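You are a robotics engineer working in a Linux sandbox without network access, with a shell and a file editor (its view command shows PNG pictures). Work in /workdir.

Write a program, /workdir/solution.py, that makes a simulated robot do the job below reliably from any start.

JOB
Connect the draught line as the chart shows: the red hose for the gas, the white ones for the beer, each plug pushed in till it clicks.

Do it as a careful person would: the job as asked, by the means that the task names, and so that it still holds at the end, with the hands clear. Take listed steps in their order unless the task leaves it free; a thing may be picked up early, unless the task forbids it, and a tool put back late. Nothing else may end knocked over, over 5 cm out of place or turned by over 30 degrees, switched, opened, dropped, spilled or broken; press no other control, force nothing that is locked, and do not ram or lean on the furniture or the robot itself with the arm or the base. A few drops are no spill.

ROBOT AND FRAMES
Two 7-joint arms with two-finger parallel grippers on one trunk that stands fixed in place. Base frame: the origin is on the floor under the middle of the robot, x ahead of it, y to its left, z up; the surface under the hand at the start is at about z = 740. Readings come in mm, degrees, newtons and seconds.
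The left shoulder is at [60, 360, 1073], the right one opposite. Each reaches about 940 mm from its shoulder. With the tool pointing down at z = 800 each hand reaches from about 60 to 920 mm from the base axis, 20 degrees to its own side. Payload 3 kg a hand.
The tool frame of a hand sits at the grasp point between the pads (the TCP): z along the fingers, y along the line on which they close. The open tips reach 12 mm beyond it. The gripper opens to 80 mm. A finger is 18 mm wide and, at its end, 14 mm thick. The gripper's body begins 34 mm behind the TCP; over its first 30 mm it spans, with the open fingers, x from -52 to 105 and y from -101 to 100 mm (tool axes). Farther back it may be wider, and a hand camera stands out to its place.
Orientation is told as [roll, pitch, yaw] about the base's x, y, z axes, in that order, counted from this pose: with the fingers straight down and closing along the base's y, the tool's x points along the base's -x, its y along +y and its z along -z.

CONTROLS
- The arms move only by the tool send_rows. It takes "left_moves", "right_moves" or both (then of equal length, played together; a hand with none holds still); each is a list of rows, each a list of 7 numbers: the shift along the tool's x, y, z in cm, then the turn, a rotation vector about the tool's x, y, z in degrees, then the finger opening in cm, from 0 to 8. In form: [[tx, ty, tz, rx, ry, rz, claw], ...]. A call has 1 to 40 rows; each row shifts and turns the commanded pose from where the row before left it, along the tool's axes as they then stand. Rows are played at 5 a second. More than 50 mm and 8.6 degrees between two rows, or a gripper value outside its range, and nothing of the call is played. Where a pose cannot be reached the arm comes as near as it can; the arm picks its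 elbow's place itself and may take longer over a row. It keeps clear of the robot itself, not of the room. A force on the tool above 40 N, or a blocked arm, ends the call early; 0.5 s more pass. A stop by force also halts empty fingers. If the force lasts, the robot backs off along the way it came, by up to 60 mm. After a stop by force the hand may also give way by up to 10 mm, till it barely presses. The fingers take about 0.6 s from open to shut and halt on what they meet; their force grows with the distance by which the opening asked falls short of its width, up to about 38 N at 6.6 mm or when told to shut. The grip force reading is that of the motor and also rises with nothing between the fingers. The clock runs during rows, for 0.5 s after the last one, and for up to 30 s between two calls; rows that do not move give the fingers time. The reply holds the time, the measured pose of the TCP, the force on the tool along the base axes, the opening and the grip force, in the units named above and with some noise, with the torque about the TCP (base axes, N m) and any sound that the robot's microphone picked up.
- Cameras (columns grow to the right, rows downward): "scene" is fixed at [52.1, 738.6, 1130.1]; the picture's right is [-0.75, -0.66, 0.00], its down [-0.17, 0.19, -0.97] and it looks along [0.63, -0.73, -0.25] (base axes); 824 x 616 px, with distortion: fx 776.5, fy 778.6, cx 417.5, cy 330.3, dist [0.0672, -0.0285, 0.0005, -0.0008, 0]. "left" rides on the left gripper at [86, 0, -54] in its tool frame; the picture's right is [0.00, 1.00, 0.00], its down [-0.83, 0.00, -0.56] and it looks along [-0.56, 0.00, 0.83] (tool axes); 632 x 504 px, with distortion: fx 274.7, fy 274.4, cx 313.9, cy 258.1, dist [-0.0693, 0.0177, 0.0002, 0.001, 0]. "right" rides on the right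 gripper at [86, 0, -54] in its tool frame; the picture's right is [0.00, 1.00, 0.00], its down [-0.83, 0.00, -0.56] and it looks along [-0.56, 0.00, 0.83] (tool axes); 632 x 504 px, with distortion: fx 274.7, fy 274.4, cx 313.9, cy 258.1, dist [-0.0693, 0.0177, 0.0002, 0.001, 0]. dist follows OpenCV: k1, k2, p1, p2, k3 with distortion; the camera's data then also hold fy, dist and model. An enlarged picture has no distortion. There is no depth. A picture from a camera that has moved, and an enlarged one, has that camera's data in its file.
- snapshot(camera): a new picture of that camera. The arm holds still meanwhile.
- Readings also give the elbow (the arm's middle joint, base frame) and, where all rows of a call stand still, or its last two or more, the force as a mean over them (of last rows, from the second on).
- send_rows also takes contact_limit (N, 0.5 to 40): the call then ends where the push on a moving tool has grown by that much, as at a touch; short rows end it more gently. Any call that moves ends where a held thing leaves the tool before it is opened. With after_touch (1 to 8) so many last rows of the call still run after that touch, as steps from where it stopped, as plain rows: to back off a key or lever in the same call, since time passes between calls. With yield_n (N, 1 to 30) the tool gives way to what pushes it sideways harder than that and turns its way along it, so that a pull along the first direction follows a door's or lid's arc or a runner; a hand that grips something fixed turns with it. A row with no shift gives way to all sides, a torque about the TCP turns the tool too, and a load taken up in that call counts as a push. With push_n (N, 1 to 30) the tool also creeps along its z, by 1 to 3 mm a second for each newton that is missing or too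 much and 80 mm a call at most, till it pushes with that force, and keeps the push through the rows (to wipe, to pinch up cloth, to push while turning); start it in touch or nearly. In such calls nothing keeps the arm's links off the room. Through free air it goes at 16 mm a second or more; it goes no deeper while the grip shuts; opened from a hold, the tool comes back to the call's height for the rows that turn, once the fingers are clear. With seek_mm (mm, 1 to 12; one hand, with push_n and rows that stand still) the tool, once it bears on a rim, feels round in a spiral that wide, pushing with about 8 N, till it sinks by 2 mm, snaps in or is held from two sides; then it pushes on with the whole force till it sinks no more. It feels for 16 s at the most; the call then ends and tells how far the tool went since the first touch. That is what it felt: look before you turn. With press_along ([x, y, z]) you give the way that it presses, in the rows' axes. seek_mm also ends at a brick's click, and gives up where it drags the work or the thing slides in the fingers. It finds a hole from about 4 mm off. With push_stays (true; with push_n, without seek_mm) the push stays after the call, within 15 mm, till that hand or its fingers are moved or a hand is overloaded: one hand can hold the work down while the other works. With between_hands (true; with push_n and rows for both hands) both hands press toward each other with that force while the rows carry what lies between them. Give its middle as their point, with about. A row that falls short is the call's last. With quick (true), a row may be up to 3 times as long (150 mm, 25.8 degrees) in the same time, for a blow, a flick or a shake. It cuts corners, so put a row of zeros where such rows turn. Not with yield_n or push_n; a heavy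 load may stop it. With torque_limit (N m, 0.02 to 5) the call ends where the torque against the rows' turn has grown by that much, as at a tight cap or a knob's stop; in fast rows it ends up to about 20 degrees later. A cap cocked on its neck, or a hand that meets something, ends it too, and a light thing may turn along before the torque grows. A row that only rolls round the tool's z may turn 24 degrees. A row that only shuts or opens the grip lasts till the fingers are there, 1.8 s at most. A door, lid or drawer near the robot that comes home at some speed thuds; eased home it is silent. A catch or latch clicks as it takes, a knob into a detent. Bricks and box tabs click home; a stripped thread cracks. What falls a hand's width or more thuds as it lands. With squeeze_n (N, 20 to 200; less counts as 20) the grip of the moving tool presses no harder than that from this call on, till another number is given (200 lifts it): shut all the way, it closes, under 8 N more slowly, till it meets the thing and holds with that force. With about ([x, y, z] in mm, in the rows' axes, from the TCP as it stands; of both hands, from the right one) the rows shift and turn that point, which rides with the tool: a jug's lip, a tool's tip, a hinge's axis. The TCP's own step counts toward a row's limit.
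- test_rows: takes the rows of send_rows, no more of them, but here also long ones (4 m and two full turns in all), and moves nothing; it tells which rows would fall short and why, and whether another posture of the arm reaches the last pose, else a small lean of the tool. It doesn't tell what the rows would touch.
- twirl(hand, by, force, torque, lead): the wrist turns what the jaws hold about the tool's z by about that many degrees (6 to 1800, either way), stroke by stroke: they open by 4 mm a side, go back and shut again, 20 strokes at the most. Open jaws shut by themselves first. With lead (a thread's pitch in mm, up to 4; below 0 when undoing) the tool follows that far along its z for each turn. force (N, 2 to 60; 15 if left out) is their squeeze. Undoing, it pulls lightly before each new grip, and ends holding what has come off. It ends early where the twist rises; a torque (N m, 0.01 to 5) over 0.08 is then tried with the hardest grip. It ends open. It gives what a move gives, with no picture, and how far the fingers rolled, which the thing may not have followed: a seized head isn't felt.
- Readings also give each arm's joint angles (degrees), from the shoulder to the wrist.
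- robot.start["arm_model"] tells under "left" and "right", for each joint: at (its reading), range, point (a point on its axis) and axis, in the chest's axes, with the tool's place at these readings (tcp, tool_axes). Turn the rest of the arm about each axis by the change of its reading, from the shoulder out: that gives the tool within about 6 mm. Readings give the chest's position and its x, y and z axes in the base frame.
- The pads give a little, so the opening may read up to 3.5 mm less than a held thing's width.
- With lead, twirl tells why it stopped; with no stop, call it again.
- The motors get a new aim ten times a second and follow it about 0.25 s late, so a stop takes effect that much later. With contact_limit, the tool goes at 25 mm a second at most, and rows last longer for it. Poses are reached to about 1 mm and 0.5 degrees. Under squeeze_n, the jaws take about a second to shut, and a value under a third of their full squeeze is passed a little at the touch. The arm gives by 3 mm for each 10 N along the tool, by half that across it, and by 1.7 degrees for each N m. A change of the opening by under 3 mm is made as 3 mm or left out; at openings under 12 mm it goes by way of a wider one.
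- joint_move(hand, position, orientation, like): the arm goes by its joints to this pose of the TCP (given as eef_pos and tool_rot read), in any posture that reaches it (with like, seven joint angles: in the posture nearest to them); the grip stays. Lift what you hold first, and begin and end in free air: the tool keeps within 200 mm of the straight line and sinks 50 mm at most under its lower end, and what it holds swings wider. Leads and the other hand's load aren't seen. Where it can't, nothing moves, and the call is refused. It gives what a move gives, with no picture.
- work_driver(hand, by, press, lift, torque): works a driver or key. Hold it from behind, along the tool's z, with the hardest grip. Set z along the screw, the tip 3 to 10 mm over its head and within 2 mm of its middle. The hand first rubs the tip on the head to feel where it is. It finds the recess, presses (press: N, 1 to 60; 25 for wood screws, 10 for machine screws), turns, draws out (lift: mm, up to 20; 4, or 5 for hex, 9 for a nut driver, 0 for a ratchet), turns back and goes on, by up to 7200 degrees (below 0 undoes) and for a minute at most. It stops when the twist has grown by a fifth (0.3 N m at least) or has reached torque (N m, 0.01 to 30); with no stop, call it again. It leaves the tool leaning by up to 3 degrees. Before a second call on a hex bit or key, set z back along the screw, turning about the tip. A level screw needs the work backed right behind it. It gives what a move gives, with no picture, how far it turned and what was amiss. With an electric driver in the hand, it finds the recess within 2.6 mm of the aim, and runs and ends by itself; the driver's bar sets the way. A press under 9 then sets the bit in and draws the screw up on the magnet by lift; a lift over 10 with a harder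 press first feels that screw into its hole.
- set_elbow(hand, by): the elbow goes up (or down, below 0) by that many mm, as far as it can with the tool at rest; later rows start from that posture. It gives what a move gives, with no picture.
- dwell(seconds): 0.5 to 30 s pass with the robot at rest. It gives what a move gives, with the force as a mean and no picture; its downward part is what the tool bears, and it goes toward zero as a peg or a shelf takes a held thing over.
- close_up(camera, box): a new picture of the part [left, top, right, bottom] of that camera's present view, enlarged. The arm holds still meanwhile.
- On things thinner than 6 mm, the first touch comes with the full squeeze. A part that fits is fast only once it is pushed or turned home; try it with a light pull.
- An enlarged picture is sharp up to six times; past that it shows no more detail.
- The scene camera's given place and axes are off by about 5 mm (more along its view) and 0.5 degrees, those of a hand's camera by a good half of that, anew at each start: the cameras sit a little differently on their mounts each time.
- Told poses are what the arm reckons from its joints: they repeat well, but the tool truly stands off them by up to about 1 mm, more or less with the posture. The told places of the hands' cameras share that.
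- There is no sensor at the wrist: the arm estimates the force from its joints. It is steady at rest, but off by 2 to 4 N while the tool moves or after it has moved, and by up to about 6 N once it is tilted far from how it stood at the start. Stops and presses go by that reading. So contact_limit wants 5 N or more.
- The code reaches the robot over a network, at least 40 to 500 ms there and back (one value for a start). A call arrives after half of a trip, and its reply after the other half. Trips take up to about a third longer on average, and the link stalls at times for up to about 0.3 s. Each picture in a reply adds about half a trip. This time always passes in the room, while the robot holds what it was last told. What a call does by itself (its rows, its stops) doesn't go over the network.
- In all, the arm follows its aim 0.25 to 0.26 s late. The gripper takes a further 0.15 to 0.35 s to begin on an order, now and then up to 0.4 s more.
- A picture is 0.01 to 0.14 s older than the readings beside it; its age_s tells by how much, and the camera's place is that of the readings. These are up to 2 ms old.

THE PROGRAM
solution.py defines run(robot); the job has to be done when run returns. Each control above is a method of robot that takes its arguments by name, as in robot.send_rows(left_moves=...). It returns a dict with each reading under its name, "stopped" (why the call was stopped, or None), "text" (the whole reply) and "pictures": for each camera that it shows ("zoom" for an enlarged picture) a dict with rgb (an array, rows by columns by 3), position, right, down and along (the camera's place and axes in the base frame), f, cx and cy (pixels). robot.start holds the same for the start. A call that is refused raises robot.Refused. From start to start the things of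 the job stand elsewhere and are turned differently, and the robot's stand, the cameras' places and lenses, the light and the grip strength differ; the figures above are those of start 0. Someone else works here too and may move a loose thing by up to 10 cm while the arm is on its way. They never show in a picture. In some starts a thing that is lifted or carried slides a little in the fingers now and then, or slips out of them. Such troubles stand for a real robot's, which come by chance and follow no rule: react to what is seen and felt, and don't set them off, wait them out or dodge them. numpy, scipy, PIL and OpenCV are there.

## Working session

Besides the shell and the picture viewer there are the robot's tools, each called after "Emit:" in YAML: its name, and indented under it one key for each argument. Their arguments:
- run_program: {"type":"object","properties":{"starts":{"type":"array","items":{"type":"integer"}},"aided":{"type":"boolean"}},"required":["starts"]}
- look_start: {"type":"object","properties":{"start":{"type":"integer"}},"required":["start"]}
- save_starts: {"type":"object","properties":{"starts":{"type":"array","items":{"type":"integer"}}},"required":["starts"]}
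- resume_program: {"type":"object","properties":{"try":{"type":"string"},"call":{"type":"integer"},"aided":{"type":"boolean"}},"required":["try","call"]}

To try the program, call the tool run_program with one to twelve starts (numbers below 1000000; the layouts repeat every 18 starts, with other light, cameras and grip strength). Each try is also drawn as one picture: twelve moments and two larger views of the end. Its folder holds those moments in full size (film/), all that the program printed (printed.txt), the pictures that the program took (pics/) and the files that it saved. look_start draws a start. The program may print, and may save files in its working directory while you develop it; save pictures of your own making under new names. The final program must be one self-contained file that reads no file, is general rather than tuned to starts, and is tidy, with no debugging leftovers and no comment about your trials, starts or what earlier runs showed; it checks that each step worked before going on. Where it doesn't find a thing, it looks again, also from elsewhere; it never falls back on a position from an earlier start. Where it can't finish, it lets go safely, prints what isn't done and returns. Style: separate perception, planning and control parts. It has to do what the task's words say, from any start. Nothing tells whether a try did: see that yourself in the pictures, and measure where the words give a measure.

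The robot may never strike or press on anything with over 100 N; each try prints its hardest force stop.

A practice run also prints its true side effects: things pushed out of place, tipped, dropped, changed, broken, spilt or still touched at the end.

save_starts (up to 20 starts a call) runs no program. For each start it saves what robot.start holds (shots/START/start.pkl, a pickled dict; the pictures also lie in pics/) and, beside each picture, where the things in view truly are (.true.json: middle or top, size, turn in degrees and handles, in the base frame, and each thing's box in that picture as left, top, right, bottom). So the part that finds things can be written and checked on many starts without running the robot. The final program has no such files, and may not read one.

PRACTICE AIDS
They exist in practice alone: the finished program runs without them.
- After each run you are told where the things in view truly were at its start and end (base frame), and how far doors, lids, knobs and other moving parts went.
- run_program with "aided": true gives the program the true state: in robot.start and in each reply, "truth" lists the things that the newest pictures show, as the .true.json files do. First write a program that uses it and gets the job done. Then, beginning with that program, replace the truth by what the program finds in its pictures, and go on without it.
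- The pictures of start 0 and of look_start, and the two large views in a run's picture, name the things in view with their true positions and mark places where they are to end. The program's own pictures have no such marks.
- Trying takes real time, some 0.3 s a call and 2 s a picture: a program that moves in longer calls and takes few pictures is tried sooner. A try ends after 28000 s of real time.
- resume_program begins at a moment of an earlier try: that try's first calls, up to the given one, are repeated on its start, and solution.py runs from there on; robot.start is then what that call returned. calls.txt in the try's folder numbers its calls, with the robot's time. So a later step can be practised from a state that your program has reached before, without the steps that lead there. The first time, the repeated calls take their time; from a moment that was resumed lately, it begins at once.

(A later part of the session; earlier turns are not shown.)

View /workdir/view/m.png

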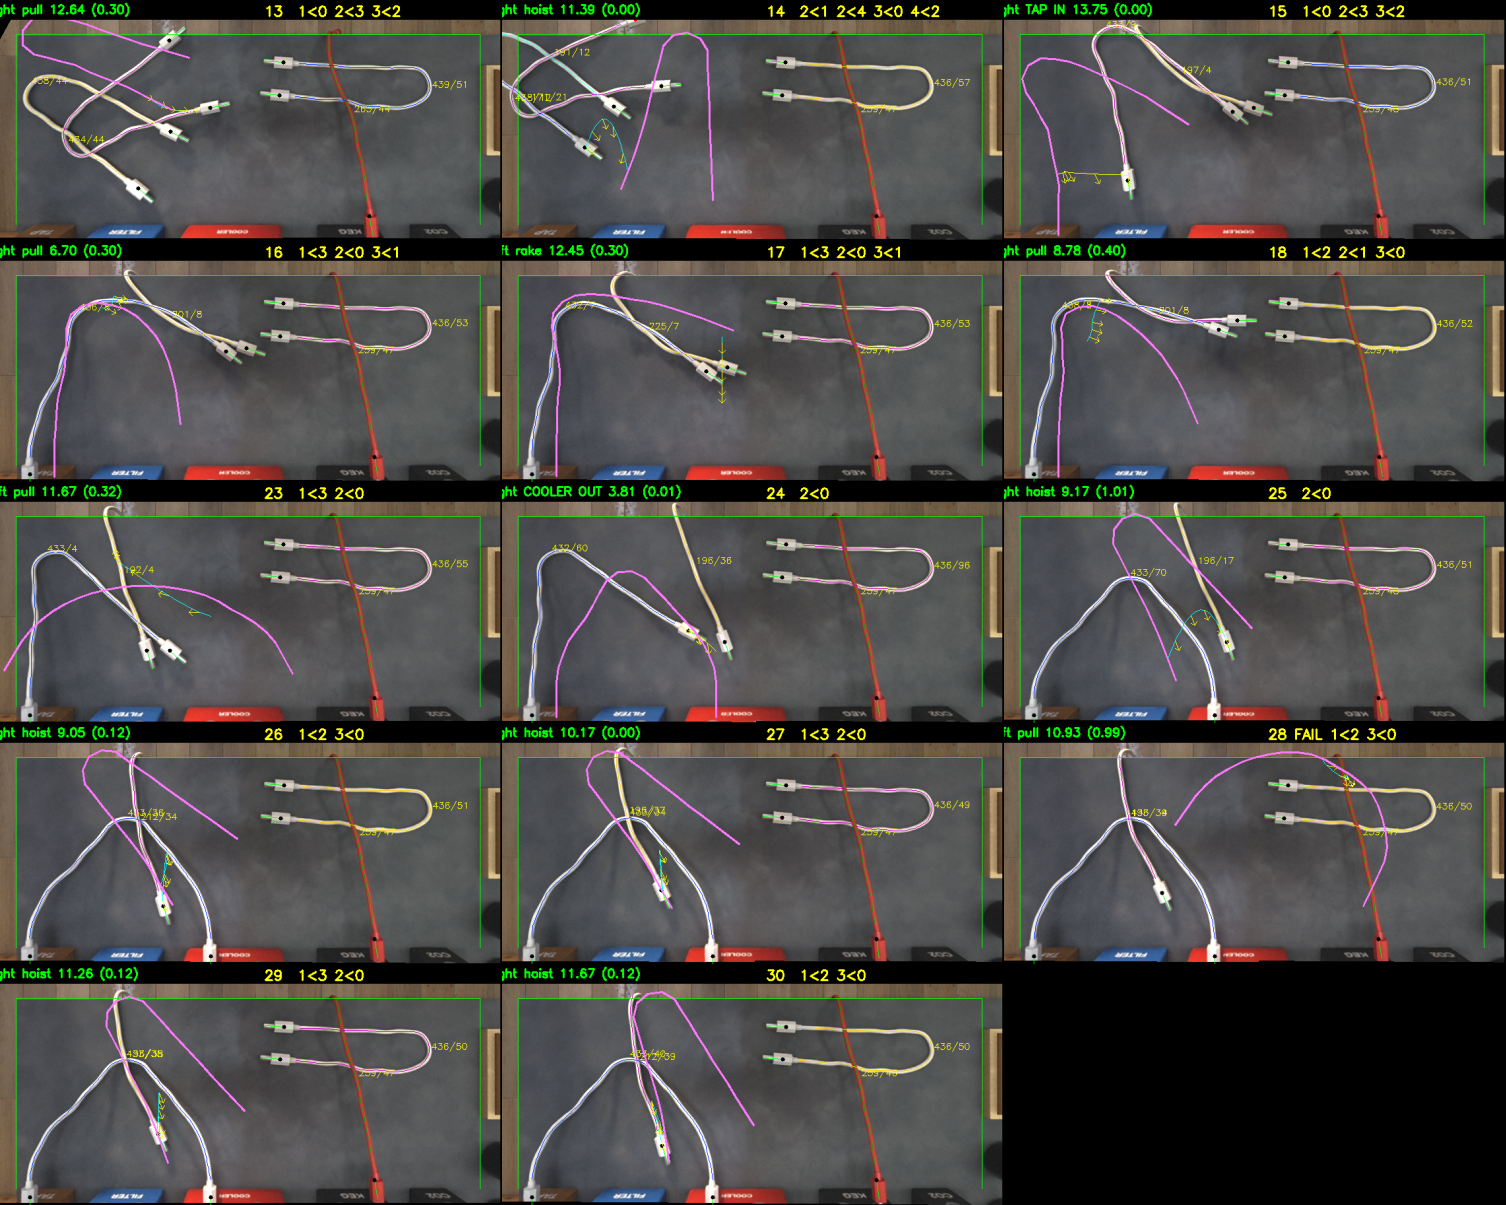

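```bash
cd /workdir && wc -l parts/*.py && cat parts/00_head.py && cat parts/40_control.py
```

```text
   85 parts/00_head.py
  577 parts/20_perception.py
  820 parts/30_planning.py
  296 parts/40_control.py
  163 parts/50_job.py
 1941 total
"""Connect the draught line as the chart on the wall shows.

Perception finds the sockets, the plugs and the run of each hose with the hand cameras.
Planning picks the next plug to push in, or a hose to pull clear, with a model of the hand
and of a hose that slides on the bench. Control carries that out and checks it.
Lengths are in mm and angles in degrees, in the base frame, unless said otherwise.
"""
import copy
import functools
import itertools
from collections import Counter
from dataclasses import dataclass, field, replace

import cv2
import numpy as np
from scipy import ndimage, optimize
from scipy.spatial import cKDTree
from scipy.spatial.transform import Rotation

CHART = (("red", "CO2 OUT", "KEG GAS"),
         ("white", "KEG BEER", "FILTER IN"),
         ("white", "FILTER OUT", "COOLER IN"),
         ("white", "COOLER OUT", "TAP IN"))
# An appliance is known by its colour and its number of sockets; they are named left to right.
PORTS = {("black", 1): ("CO2 OUT",),
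         ("black", 2): ("KEG GAS", "KEG BEER"),
         ("red", 2): ("COOLER IN", "COOLER OUT"),
         ("blue", 2): ("FILTER IN", "FILTER OUT"),
         ("wood", 1): ("TAP IN",)}
COLOUR_OF = {port: colour for colour, *ports in CHART for port in ports}
MATE_OF = {a: b for _, *ports in CHART for a, b in (ports, ports[::-1])}

BENCH_Z = 740.0
RING_RADII = (7.6, 11.0)    # the grey ring round a socket
# A plug is measured along its axis from the middle of its eight-sided body.
PLUG_HALF = 13.0            # half the body's length
PLUG_RADIUS = 8.3
PLUG_TIP = 29.0             # end of the metal stem
PLUG_TAIL = 24.0            # end of the collar, where the hose begins
HOSE_RADIUS = 3.0
HOSE_LENGTH = 434.0         # from collar to collar
DROOP = 250.0               # length of hose that hangs clear of the bench behind a socket

X, Y, Z = np.eye(3)
FINGERS_DOWN = np.diag([-1.0, 1.0, -1.0])


class Trouble(Exception):
    """A step did not work out."""


def ramp(value, low, high):
    return np.clip((value - low) / (high - low), 0.0, 1.0)


def heading(yaw):
    """Level unit vector(s) for a yaw."""
    a = np.radians(yaw)
    return np.stack([np.cos(a), np.sin(a), np.zeros_like(a)], axis=-1)


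def yaw_of(v):
    return np.degrees(np.arctan2(v[..., 1], v[..., 0]))


def wrap(angle):
    return (angle + 180.0) % 360.0 - 180.0


def hand_axes(yaw, tilt=0.0, roll=0.0):
    """Tool axes with the fingers tilted toward `yaw` and rolled about that direction."""
    angles = np.stack(np.broadcast_arrays(yaw, roll, np.negative(tilt)), axis=-1)
    turn = Rotation.from_euler("ZXY", angles.reshape(-1, 3), degrees=True).as_matrix()
    return turn.reshape(angles.shape + (3,)) @ FINGERS_DOWN


def arc_lengths(points):
    return np.r_[0.0, np.cumsum(np.linalg.norm(np.diff(points, axis=0), axis=1))]


def along_curve(points, at):
    """The points of a polyline at the given arc lengths."""
    s = arc_lengths(points)
    return np.stack([np.interp(at, s, c) for c in points.T], axis=-1)



# ---------------------------------------------------------------------------------------------
# Control
# ---------------------------------------------------------------------------------------------

CAMERA_MOUNT = np.array([86.0, 0.0, -54.0, 0.0, 0.0, 0.0])
HOVER_Z = BENCH_Z + 250
PUSH = 28.0


class Hand:
    """One arm with its gripper and camera. Rows count from the pose last told, which is kept here."""

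    def __init__(self, robot, side):
        self.robot, self.side = robot, side
        self.arm = Arm(robot.start, side)
        self.mount = CAMERA_MOUNT
        self.clicked = False
        self.note(robot.start)
        self.aim, self.opening = (self.position, self.axes), 80.0
        self.lens = robot.start["pictures"][side]
        self.lens_axes = {key: self.axes.T @ self.lens[key] for key in ("right", "down", "along")}
        self.parked = False

    def note(self, reply):
        self.position = np.array(reply[self.side + "_eef_pos"], float)
        self.axes = Rotation.from_euler("xyz", reply[self.side + "_tool_rot"], degrees=True).as_matrix() @ FINGERS_DOWN
        self.width = reply[self.side + "_grip_width"]
        self.clicked |= any(line.startswith("heard") and ("snap" in line or "click" in line)
                            for line in reply["text"].splitlines())

    def rows_through(self, poses, step, turn):
        place, axes = self.aim
        rows = []
        for goal, goal_axes in poses:
            whole = Rotation.from_matrix(axes.T @ goal_axes).as_rotvec(degrees=True)
            count = int(max(1, np.ceil(np.linalg.norm(goal - place) / step), np.ceil(np.linalg.norm(whole) / turn)))
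            for _ in range(count):
                rows.append([*(axes.T @ (goal - place) / count / 10), *(whole / count), self.opening / 10])
                axes = axes @ Rotation.from_rotvec(whole / count, degrees=True).as_matrix()
            place = goal
        return np.array(rows).tolist()

    def send(self, rows, **options):
        """Play rows; returns whether they ran to their end."""
        self.parked = False
        for first in range(0, len(rows), 40):
            reply = self.robot.send_rows(**{self.side + "_moves": rows[first:first + 40]}, **options)
            self.note(reply)
            place, axes = self.aim
            for row in rows[first:first + 40]:
                place = place + 10 * axes @ row[:3]
                axes = axes @ Rotation.from_rotvec(row[3:6], degrees=True).as_matrix()
            short = np.linalg.norm(place - self.position) > 4 or np.trace(axes.T @ self.axes) < 2.995
            self.aim = (self.position, self.axes) if reply["stopped"] or short or "push_n" in options else (place, axes)
            if reply["stopped"] or short and "push_n" not in options:
                return False
        return True

    def move(self, *poses, step=40.0, turn=8.0, **options):
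        return self.send(self.rows_through(poses, step, turn), **options)

    def shift(self, offset, **options):
        return self.move((self.aim[0] + offset, self.aim[1]), **options)

    def in_reach(self, *poses):
        rows = self.rows_through(poses, 1000.0, 90.0)
        return "fall short" not in self.robot.test_rows(**{self.side + "_moves": rows})["text"]

    def grip(self, opening):
        self.opening = opening
        self.send([[0, 0, 0, 0, 0, 0, opening / 10]] * 2)

    def push(self, seek):
        """Press toward the appliances, feeling round by `seek` mm for the socket."""
        self.send([[0, 0, 0, 0, 0, 0, self.opening / 10]] * 5, push_n=PUSH, seek_mm=seek,
                  press_along=(self.axes.T @ X).tolist())

    def rise(self):
        if self.position[2] < HOVER_Z - 5:
            self.shift((HOVER_Z - self.aim[0][2]) * Z)

    def swing(self, place, axes, yaw):
        """Move by the joints, into the posture that suits that yaw; returns whether the hand arrived."""
        self.parked = False
        posture, _ = self.arm.posture(place, axes, yaw)
        angles = Rotation.from_matrix(axes @ FINGERS_DOWN).as_euler("xyz", degrees=True)
        try:
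            self.note(self.robot.joint_move(hand=self.side, position=place.tolist(), orientation=angles.tolist(),
                                            like=posture.tolist()))
        except self.robot.Refused:
            return False
        arrived = np.linalg.norm(self.position - place) < 5
        self.aim = (place, axes) if arrived else (self.position, self.axes)
        return arrived

    def jump(self, *goal):
        """Go to a (place, axes, yaw) high above the bench, if need be by way of an easy pose."""
        easy = np.array([500.0, -100.0 * self.arm.sign, BENCH_Z + 380]), FINGERS_DOWN, 0.0
        if not (self.swing(*goal) or self.swing(*easy) and self.swing(*goal)):
            raise Trouble(f"the {self.side} hand cannot get there")

    def park(self):
        if not self.parked:
            self.rise()
            self.jump(np.array([350.0, -480.0 * self.arm.sign, BENCH_Z + 380]), FINGERS_DOWN, 0.0)
            self.parked = True

    def place_camera(self, eye, yaw, tilt, roll=0.0):
        axes = hand_axes(yaw, tilt, roll)
        self.jump(eye - axes @ self.mount[:3], axes, yaw)

    def look(self, points=None):
        """A picture; with `points`, an enlarged one of the part that holds them."""
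        if points is None:
            reply = self.robot.snapshot(camera=self.side)
        else:
            lens = dict(self.lens, **{key: self.axes @ axis for key, axis in self.lens_axes.items()})
            uv = View(lens, self.position, self.axes, self.mount).project(points)
            size = np.array(self.lens["rgb"].shape[1::-1])
            low = np.clip(uv.min(axis=0), 0, size - 60)
            high = np.clip(uv.max(axis=0), low + 60, size)
            reply = self.robot.close_up(camera=self.side, box=np.r_[low, high].astype(int).tolist())
        return View(next(iter(reply["pictures"].values())), self.position, self.axes, self.mount)

    def look_round(self, point, reach):
        return self.look(point + np.c_[grid((-reach, reach), (-reach, reach)), np.zeros(4)])


def hover(hand, grip, height):
    """Bring the upright, open hand over the place of a grip."""
    hand.jump(np.r_[grip.start[:2], HOVER_Z], hand_axes(grip.start[2]), grip.start[2])
    hand.opening = grip.opening
    if not hand.shift((BENCH_Z + height - HOVER_Z) * Z):
        raise Trouble("the place is out of reach")


def propped_pose(scene, plug, place, axes, tilt):
    """The pose that holds a propped-up plug as (place, axes) holds a flat one, and by how much it is too high."""
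    pitch = np.clip(plug.pitch, -20, 8) * ramp(abs(plug.pitch), 3, 8)
    flat = np.r_[plug.centre[:2], BENCH_Z + PLUG_RADIUS]
    rise = max(0.7 * min(plug.centre[2] - flat[2], 10.0), PLUG_HALF * abs(np.sin(np.radians(pitch))))
    turn = Rotation.from_rotvec(-pitch * heading(plug.yaw + 90), degrees=True).as_matrix()
    ideal = flat + rise * Z + turn @ (place - flat)
    if scene.firm_gap(ideal, turn @ axes) < 4:
        return (place, axes), -rise
    too_high = max(floor_height(tilt + pitch) - ideal[2], 0.0)
    return (ideal + too_high * Z, turn @ axes), too_high


def aim_at_plug(hand, scene, move):
    """Look at the plug from two heights; returns the pose in which to grip it and by how much that is too high."""
    grip, colour = move.grip, move.hose.colour
    seen = move.hose.ends[grip.link > 0]

    def grip_pose(plug):
        middle = plug.centre - grip.back * heading(plug.yaw)
        return floor_poses(np.r_[middle[:2], grip.start[2] + wrap(plug.yaw - seen.yaw)], grip.tilt)

    hover(hand, grip, 140)
    views = [hand.look_round(seen.centre, 40)]
    plug, contrast = fit_plug(views, colour, seen, 8)
    if contrast < 0.7 or abs(plug.yaw - seen.yaw) > 15:
        raise Trouble("the plug is not where it was")
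    place, axes = grip_pose(plug)
    if not hand.move((place + 55 * Z, axes), step=20):
        raise Trouble("the plug is out of reach")
    views.append(hand.look_round(plug.centre, 30))
    plug, contrast = fit_plug(views, colour, plug, 2)
    if contrast < 0.55:
        raise Trouble("the plug has moved or does not lie flat")
    return propped_pose(scene, plug, *grip_pose(plug), grip.tilt) if grip.kind == INSERT else (grip_pose(plug), 0.0)


def aim_at_stretch(hand, move):
    """Look along the stretch of hose from close by; returns the pose in which to grip it."""
    grip = move.grip
    hover(hand, grip, 80)
    spot = move.hose.points[np.linalg.norm(move.hose.points[:, :2] - grip.start[:2], axis=1).argmin()]
    spot = np.r_[grip.start[:2], spot[2]]
    shift, contrast = find_stretch(hand.look_round(spot, 35), move.hose.colour, spot, grip.start[2])
    if contrast < 0.6:
        raise Trouble("the hose is not where it was")
    place, axes = floor_poses(grip.start, 0.0)
    return place + shift * heading(grip.start[2] + 90), axes


def aim_at_rake(hand, move):
    """See from close by that the hose still lies as it did; returns the pose in which to begin raking."""
    grip, points = move.grip, move.hose.points
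    hover(hand, grip, 140)
    k = np.linalg.norm(points[1:-1, :2] - grip.start[:2], axis=1).argmin() + 1
    view = hand.look_round(points[k], 35)
    shift, contrast = find_stretch(view, move.hose.colour, points[k], yaw_of(points[k + 1] - points[k - 1]))
    if contrast < 0.5 or abs(shift) > 4:
        raise Trouble("the hose is not where it was")
    place, axes = floor_poses(grip.start, grip.tilt)
    if not hand.move((np.r_[place[:2], hand.aim[0][2]], axes)):
        raise Trouble("the place is out of reach")
    return place, axes


def aim(hand, scene, move):
    """The pose in which the move begins, and by how much it is too high on a plug that is to be inserted."""
    grip = move.grip
    if grip.on_plug:
        return aim_at_plug(hand, scene, move)
    return (aim_at_stretch(hand, move) if grip.kind == PULL else aim_at_rake(hand, move)), 0.0


def lower(hand, place, axes):
    """Lower the open fingers to the bench."""
    hand.move((np.r_[place[:2], place[2] + 50], axes), step=20)
    if not hand.move((place, axes), step=10, contact_limit=9) and hand.position[2] > place[2] + 1.5:
        raise Trouble("the fingers met something")


def check_hold(hand, grip):
    wanted = 2 * (PLUG_RADIUS if grip.on_plug else HOSE_RADIUS)
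    if not wanted - 3.5 < hand.width < wanted + 2.5:
        raise Trouble(f"the fingers are {hand.width:.0f} mm apart, not {wanted:.0f}")


def take_hold(hand, grip):
    """Shut the fingers. If they shut on nothing, the hose may be propped up: try further up."""
    hand.grip(0.0)
    for _ in range(2):
        if hand.width < 2:
            hand.grip(grip.opening)
            hand.shift(14 * Z, step=14)
            hand.grip(0.0)
    check_hold(hand, grip)


def pick_route(hand, scene, move, first):
    """A route for the move that the arm can play, at best one that leaves the wrist unwound."""
    grip, ending, proof = move.grip, [], []
    if grip.kind == INSERT:
        place, axes = socket_pose(scene.sockets[grip.port], grip.port, grip.roll, HOME + 4)
        ending, proof = [(place, axes)], [(place - 60 * X, axes), (place - 60 * X + 40 * Z, FINGERS_DOWN)]
    for extra in (ending + proof, ending):
        for route in routes(scene, move, hand.arm):
            if hand.in_reach(first, *route, *extra):
                return route
    raise Trouble("the move is out of reach")


def carry(hand, route, grip):
    """Take the hose along the route, feeling for snags unless it hangs free."""
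    feeling = {"contact_limit": 14}
    if not (hand.move(route[0], step=18, **feeling)
            and hand.move(*route[1:], step=15, turn=6, **({} if grip.kind == HOIST else feeling))):
        raise Trouble("the hose has caught on something or slipped")


def plug_in(hand, socket, grip, too_high):
    """Push the plug in hand into the socket till it clicks; the hand holds it `too_high` by so much."""
    def pose(depth):
        place, axes = socket_pose(socket, grip.port, grip.roll, depth)
        return place + too_high * Z, axes

    hand.clicked = False
    for seek in (5, 9):
        hand.move(pose(-20), step=15, contact_limit=20)
        hand.move(pose(-3), step=10, contact_limit=8)
        check_hold(hand, grip)
        hand.push(seek)
        if not hand.clicked and hand.position[0] > pose(6)[0][0]:
            hand.shift((pose(HOME + 9)[0][0] - hand.position[0]) * X, step=1.2, contact_limit=34)
        if hand.clicked:
            hand.shift(4 * X, step=1.0, contact_limit=15)       # all the way home
            hand.grip(PLUG_OPENING)
            hand.shift(-50 * hand.axes[:, 2], step=15)
            return
    raise Trouble("the plug does not click")


def carry_back(hand, route):
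    """Take what is still in hand back along the route."""
    if hand.width > 2:
        nearest = np.argmin([np.linalg.norm(place - hand.position) + 50 * np.linalg.norm(axes - hand.axes)
                             for place, axes in route])
        hand.move(*route[nearest::-1], step=18, turn=7, contact_limit=20)


def let_go(hand, grip):
    """Put down what the hand still holds, and rise."""
    if hand.opening == 0:
        if hand.width > 2:
            hand.shift((floor_height(grip.tilt) + 3 - hand.aim[0][2]) * Z, step=10, contact_limit=8)
        hand.grip(grip.opening)
    if hand.position[2] < BENCH_Z + 40 and not hand.shift(50 * Z, step=12, contact_limit=12):
        hand.shift(-20 * Z, step=10, contact_limit=8)       # hooked: make room and try again
        hand.grip(min(grip.opening + 20, 80.0))
    hand.rise()
```

```bash
cd /workdir && cat parts/50_job.py && cat dev/wrap.py && cat dev/build.sh && cat dev/ed.py
```

```text
# ---------------------------------------------------------------------------------------------
# The job
# ---------------------------------------------------------------------------------------------

# Views of the sockets, as for the right hand: offset along the row, distance, yaw, tilt, roll.
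SOCKET_VIEWS = ((-20, 270, 0, 25, 0), (-50, 260, -30, 22, 0), (110, 260, 0, 28, 0),
                (80, 280, 35, 22, 0), (100, 280, 0, 12, 22), (0, 280, 0, 12, -22))
ROW_LENGTH = 340.0          # roughly, from the filter to the middle of the other half of the row
SURVEY_TILT = -8.0
SURVEY_OFFSETS = (0, 70, -70, 130, -130)    # tried in turn while no move is found
MOST_MOVES = 50


class Job:
    def __init__(self, robot):
        self.hands = {side: Hand(robot, side) for side in ("left", "right")}
        self.hand = self.hands["right"]
        self.random = np.random.default_rng(0)
        self.sockets = {}       # as each arm reckons them
        self.clicked = []       # the ports in which a plug has clicked
        self.scene = None

    def use(self, side):
        """Make that hand the working one; the other gets out of its way."""
        self.hands["left" if side == "right" else "right"].park()
        self.hand = self.hands[side]
        self.hand.rise()
        return self.hand

    def find_sockets(self):
        for x, y in ((450, -150), (520, -60), (420, -260), (450, -150)):
            try:
                hand = self.use("right")
                hand.jump(np.array([x, y, BENCH_Z + 340.0]), FINGERS_DOWN, 0.0)
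                rough = find_filter(hand.look())
                if rough is None:
                    raise Trouble("the filter is not in view")
                views = {side: self.view_sockets(side, rough) for side in ("right", "left")}
                self.sockets, mounts = measure_sockets(views, {s: h.mount for s, h in self.hands.items()}, rough[0])
            except Trouble as trouble:
                print("Looking again:", trouble)
            else:
                for side, hand in self.hands.items():
                    hand.mount = mounts[side]
                return
        raise Trouble("the sockets were not found")

    def view_sockets(self, side, rough):
        hand, views = self.use(side), []
        sign = hand.arm.sign
        for offset, distance, yaw, tilt, roll in SOCKET_VIEWS:
            target = np.array([rough[0], rough[1] + ROW_LENGTH * (side == "left") + sign * offset, BENCH_Z + 50])
            sight = hand_axes(sign * yaw, tilt, sign * roll) @ [-0.45, 0.0, 0.893]
            hand.place_camera(target - distance * sight, sign * yaw, tilt, sign * roll)
            views.append(hand.look())
        return views

    def look_down(self, eye):
        """Put the working hand's camera at `eye`, or the other's if that is a stretch for it."""
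        axes = hand_axes(0.0, SURVEY_TILT)

        def effort(side):
            strain = self.hands[side].arm.strain(eye - axes @ CAMERA_MOUNT[:3], axes, 0.0)
            return max(strain, 0.9), side != self.hand.side

        hand = self.use(min(self.hands, key=effort))
        hand.place_camera(eye, 0.0, SURVEY_TILT)
        return hand

    def survey(self, aside):
        """Look down on the bench, from so far `aside` of its middle, and trace the hoses."""
        places = np.array(list(self.sockets["right"].values()))
        face_x, middle = places[:, 0].mean(), (places[:, 1].min() + places[:, 1].max()) / 2
        hand = self.look_down(np.array([face_x - 215, middle + aside, BENCH_Z + 420]))
        sockets = self.sockets[hand.side]
        tiles = [hand.look(np.c_[grid((face_x - 340, face_x + 25), middle + np.array(ys)), np.full(4, BENCH_Z)])
                 for ys in ((-385, 12), (-12, 390))]
        bench = BenchMap(tiles, face_x, (middle - 395, middle + 395))
        area = self.scene.area if self.scene else bench.free_area()
        seated = [seated_end(port, sockets[port]) for port in self.clicked]
        seated = [end for end in seated if bench.holds_plug(end, COLOUR_OF[end.port])]
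        hoses = []
        for colour in ("red", "white"):
            ends = [end for end in seated if COLOUR_OF[end.port] == colour] + find_plugs(bench, colour, seated)
            hoses += trace_hoses(bench, colour, ends, area, self.scene.hoses if self.scene else [])
        note_crossings(bench, hoses)
        self.scene = Scene(sockets, area, hoses, tuple(end.port for end in seated), find_strays(bench, hoses, area))

    def missing(self):
        """The lines of the chart that the last look does not show as connected."""
        if self.scene is None:
            return [ports for _, *ports in CHART]
        astray = {port for hose in self.scene.hoses for port in hose.ports
                  if hose.certainty > 10 and len(hose.ports) == 2 and MATE_OF[port] not in hose.ports}
        return [ports for _, *ports in CHART if not set(ports) <= set(self.scene.taken) - astray]

    def carry_out(self, move):
        grip = move.grip
        hand = self.use(grip.side)
        try:
            (place, axes), too_high = aim(hand, self.scene, move)
            route = pick_route(hand, self.scene, move, (place, axes))
            lower(hand, place, axes)
            too_high += hand.position[2] - place[2]
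            if grip.kind != RAKE:
                take_hold(hand, grip)
            try:
                carry(hand, route, grip)
                if grip.kind == INSERT:
                    plug_in(hand, self.sockets[grip.side][grip.port], grip, too_high)
                    self.clicked = [port for port in self.clicked if port != grip.port] + [grip.port]
            except Trouble:
                carry_back(hand, route)
                raise
        finally:
            let_go(hand, grip)

    def connect(self):
        arms = {side: hand.arm for side, hand in self.hands.items()}
        failed, spent, idle = [], Counter(), 0
        for _ in range(MOST_MOVES):
            try:
                self.survey(aside=SURVEY_OFFSETS[idle])
                if not self.missing():
                    return
                move = choose_move(self.scene, arms, failed, spent, self.random)
            except Trouble as trouble:
                print("Looking again:", trouble)
                move = None
            idle = 0 if move else idle + 1
            if idle == len(SURVEY_OFFSETS):
                return
            if move:
                spent[move.line] += 1
                try:
                    self.carry_out(move)
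                except Trouble as trouble:
                    print("Trying anew:", trouble)
                    failed.append(move.grip)
                else:
                    if move.grip.kind == INSERT:
                        spent.clear()

    def finish(self):
        for hand in self.hands.values():
            hand.park()


def run(robot):
    job = Job(robot)
    try:
        job.find_sockets()
        job.connect()
    except (Trouble, robot.Refused) as trouble:
        print("Giving up:", trouble)
    job.finish()
    missing = job.missing()
    for first, second in missing:
        print(f"Not done: {first} to {second}")
    if not missing:
        print("All four lines are connected.")


# ===== dev wrapper =====
import pickle, time, traceback, builtins
np.set_printoptions(precision=1, suppress=True, linewidth=200)
LOG = open('log.txt', 'w'); REC = []
def log(*a): LOG.write(' '.join(map(str, a)) + '\n'); LOG.flush()
def print(*a): log('PRINT', *a); builtins.print(*a) if not str(a[0]).startswith('Trying') else None
_note = Hand.note
def note(self, r):
    _note(self, r)
    extra = [l for l in r['text'].split('\n') if not l.startswith(('t:', 'left_', 'right_', 'chest', 'left joints', 'right joints'))]
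    log('  ', r.get('t'), self.side[0], self.position, r[self.side + '_tool_rot'], 'F', r[self.side + '_force'], 'w', self.width, 'J', [int(a) for a in r[self.side + '_joint angles']], *extra)
Hand.note = note
_BM = BenchMap.__init__
def bm(self, tiles, *a):
    _BM(self, tiles, *a); REC.append(('bench', [(t.picture, t.tool_position, t.tool_axes) for t in tiles], a))
BenchMap.__init__ = bm
_survey = Job.survey
def survey(self, **k):
    _survey(self, **k); s = self.scene
    REC.append(('scene', dict(sockets=s.sockets, area=s.area, taken=s.taken, mount=self.hand.mount, plugged=list(self.clicked), strays=s.strays, beneath=[[s.hoses.index(u) for u in h.beneath] for h in s.hoses], hoses=[(h.colour, [e and vars(e) for e in h.ends], h.points, h.certainty) for h in s.hoses])))
    log('SCENE', s.taken, [(h.colour[0], h.ports, int(arc_lengths(h.points)[-1]), int(h.certainty), h.ends[1] is not None, [s.hoses.index(u) for u in h.beneath]) for h in s.hoses], 'strays', len(s.strays))
Job.survey = survey
_co = Job.carry_out
def co(self, m):
    g = m.grip; rec = dict(hose=[h is m.hose for h in self.scene.hoses].index(True), grip=vars(g), controls=m.controls, cost=m.cost, outcome=m.outcome, ok=False)
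    REC.append(('move', rec)); log('MOVE', g.kind, m.hose.colour, g.side, g.port, 'link', g.link, g.start, 'cost %.2f %.2f' % (m.cost, g.cost), m.controls[3])
    _co(self, m); rec['ok'] = True
Job.carry_out = co
_fp = fit_plug
def fit_plug(views, colour, guess, search):
    p, q = _fp(views, colour, guess, search); REC.append(('fit', [(v.picture, v.tool_position, v.tool_axes) for v in views[-1:]], colour, vars(guess), vars(p), q)); log('   FIT', p.centre, round(p.yaw, 1), 'from', guess.centre, round(guess.yaw, 1), 'q %.2f' % q); return p, q
_fs = find_stretch
def find_stretch(view, colour, place, yaw):
    r = _fs(view, colour, place, yaw); log('   STRETCH', place, r); REC.append(('stretch', (view.picture, view.tool_position, view.tool_axes), colour, place, yaw)); return r
_ir = Hand.in_reach
def ir(self, *p):
    r = _ir(self, *p); log('   TEST', len(p), r); return r
Hand.in_reach = ir
MOST_MOVES = 32
_run = run
def run(robot):
    t0 = time.process_time()
    try: _run(robot)
    except Exception: log(traceback.format_exc()); builtins.print(traceback.format_exc()[-600:])
    pickle.dump(dict(start={k: v for k, v in robot.start.items() if k != 'pictures'}, rec=REC), open('rec.pkl', 'wb'))
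    builtins.print(''.join(dict(insert='I',pull='p',hoist='h',rake='r')[r[1]['grip']['kind']] + ('' if r[1]['ok'] else '!') for r in REC if r[0] == 'move'), 'cpu', int(time.process_time() - t0))
cd /workdir; cat parts/*.py > solution.py; for f in "$@"; do cat dev/$f.py >> solution.py; done; python3 -c "import ast;ast.parse(open('solution.py').read())"
def sub(f,a,b,n=1):
    f={'H':'parts/00_head.py','Q':'parts/20_perception.py','P':'parts/30_planning.py','C':'parts/40_control.py','J':'parts/50_job.py'}.get(f,f)
    s=open(f).read();assert s.count(a)>=1,(f,a);assert n==0 or s.count(a)==n,(s.count(a),a);open(f,'w').write(s.replace(a,b))
```

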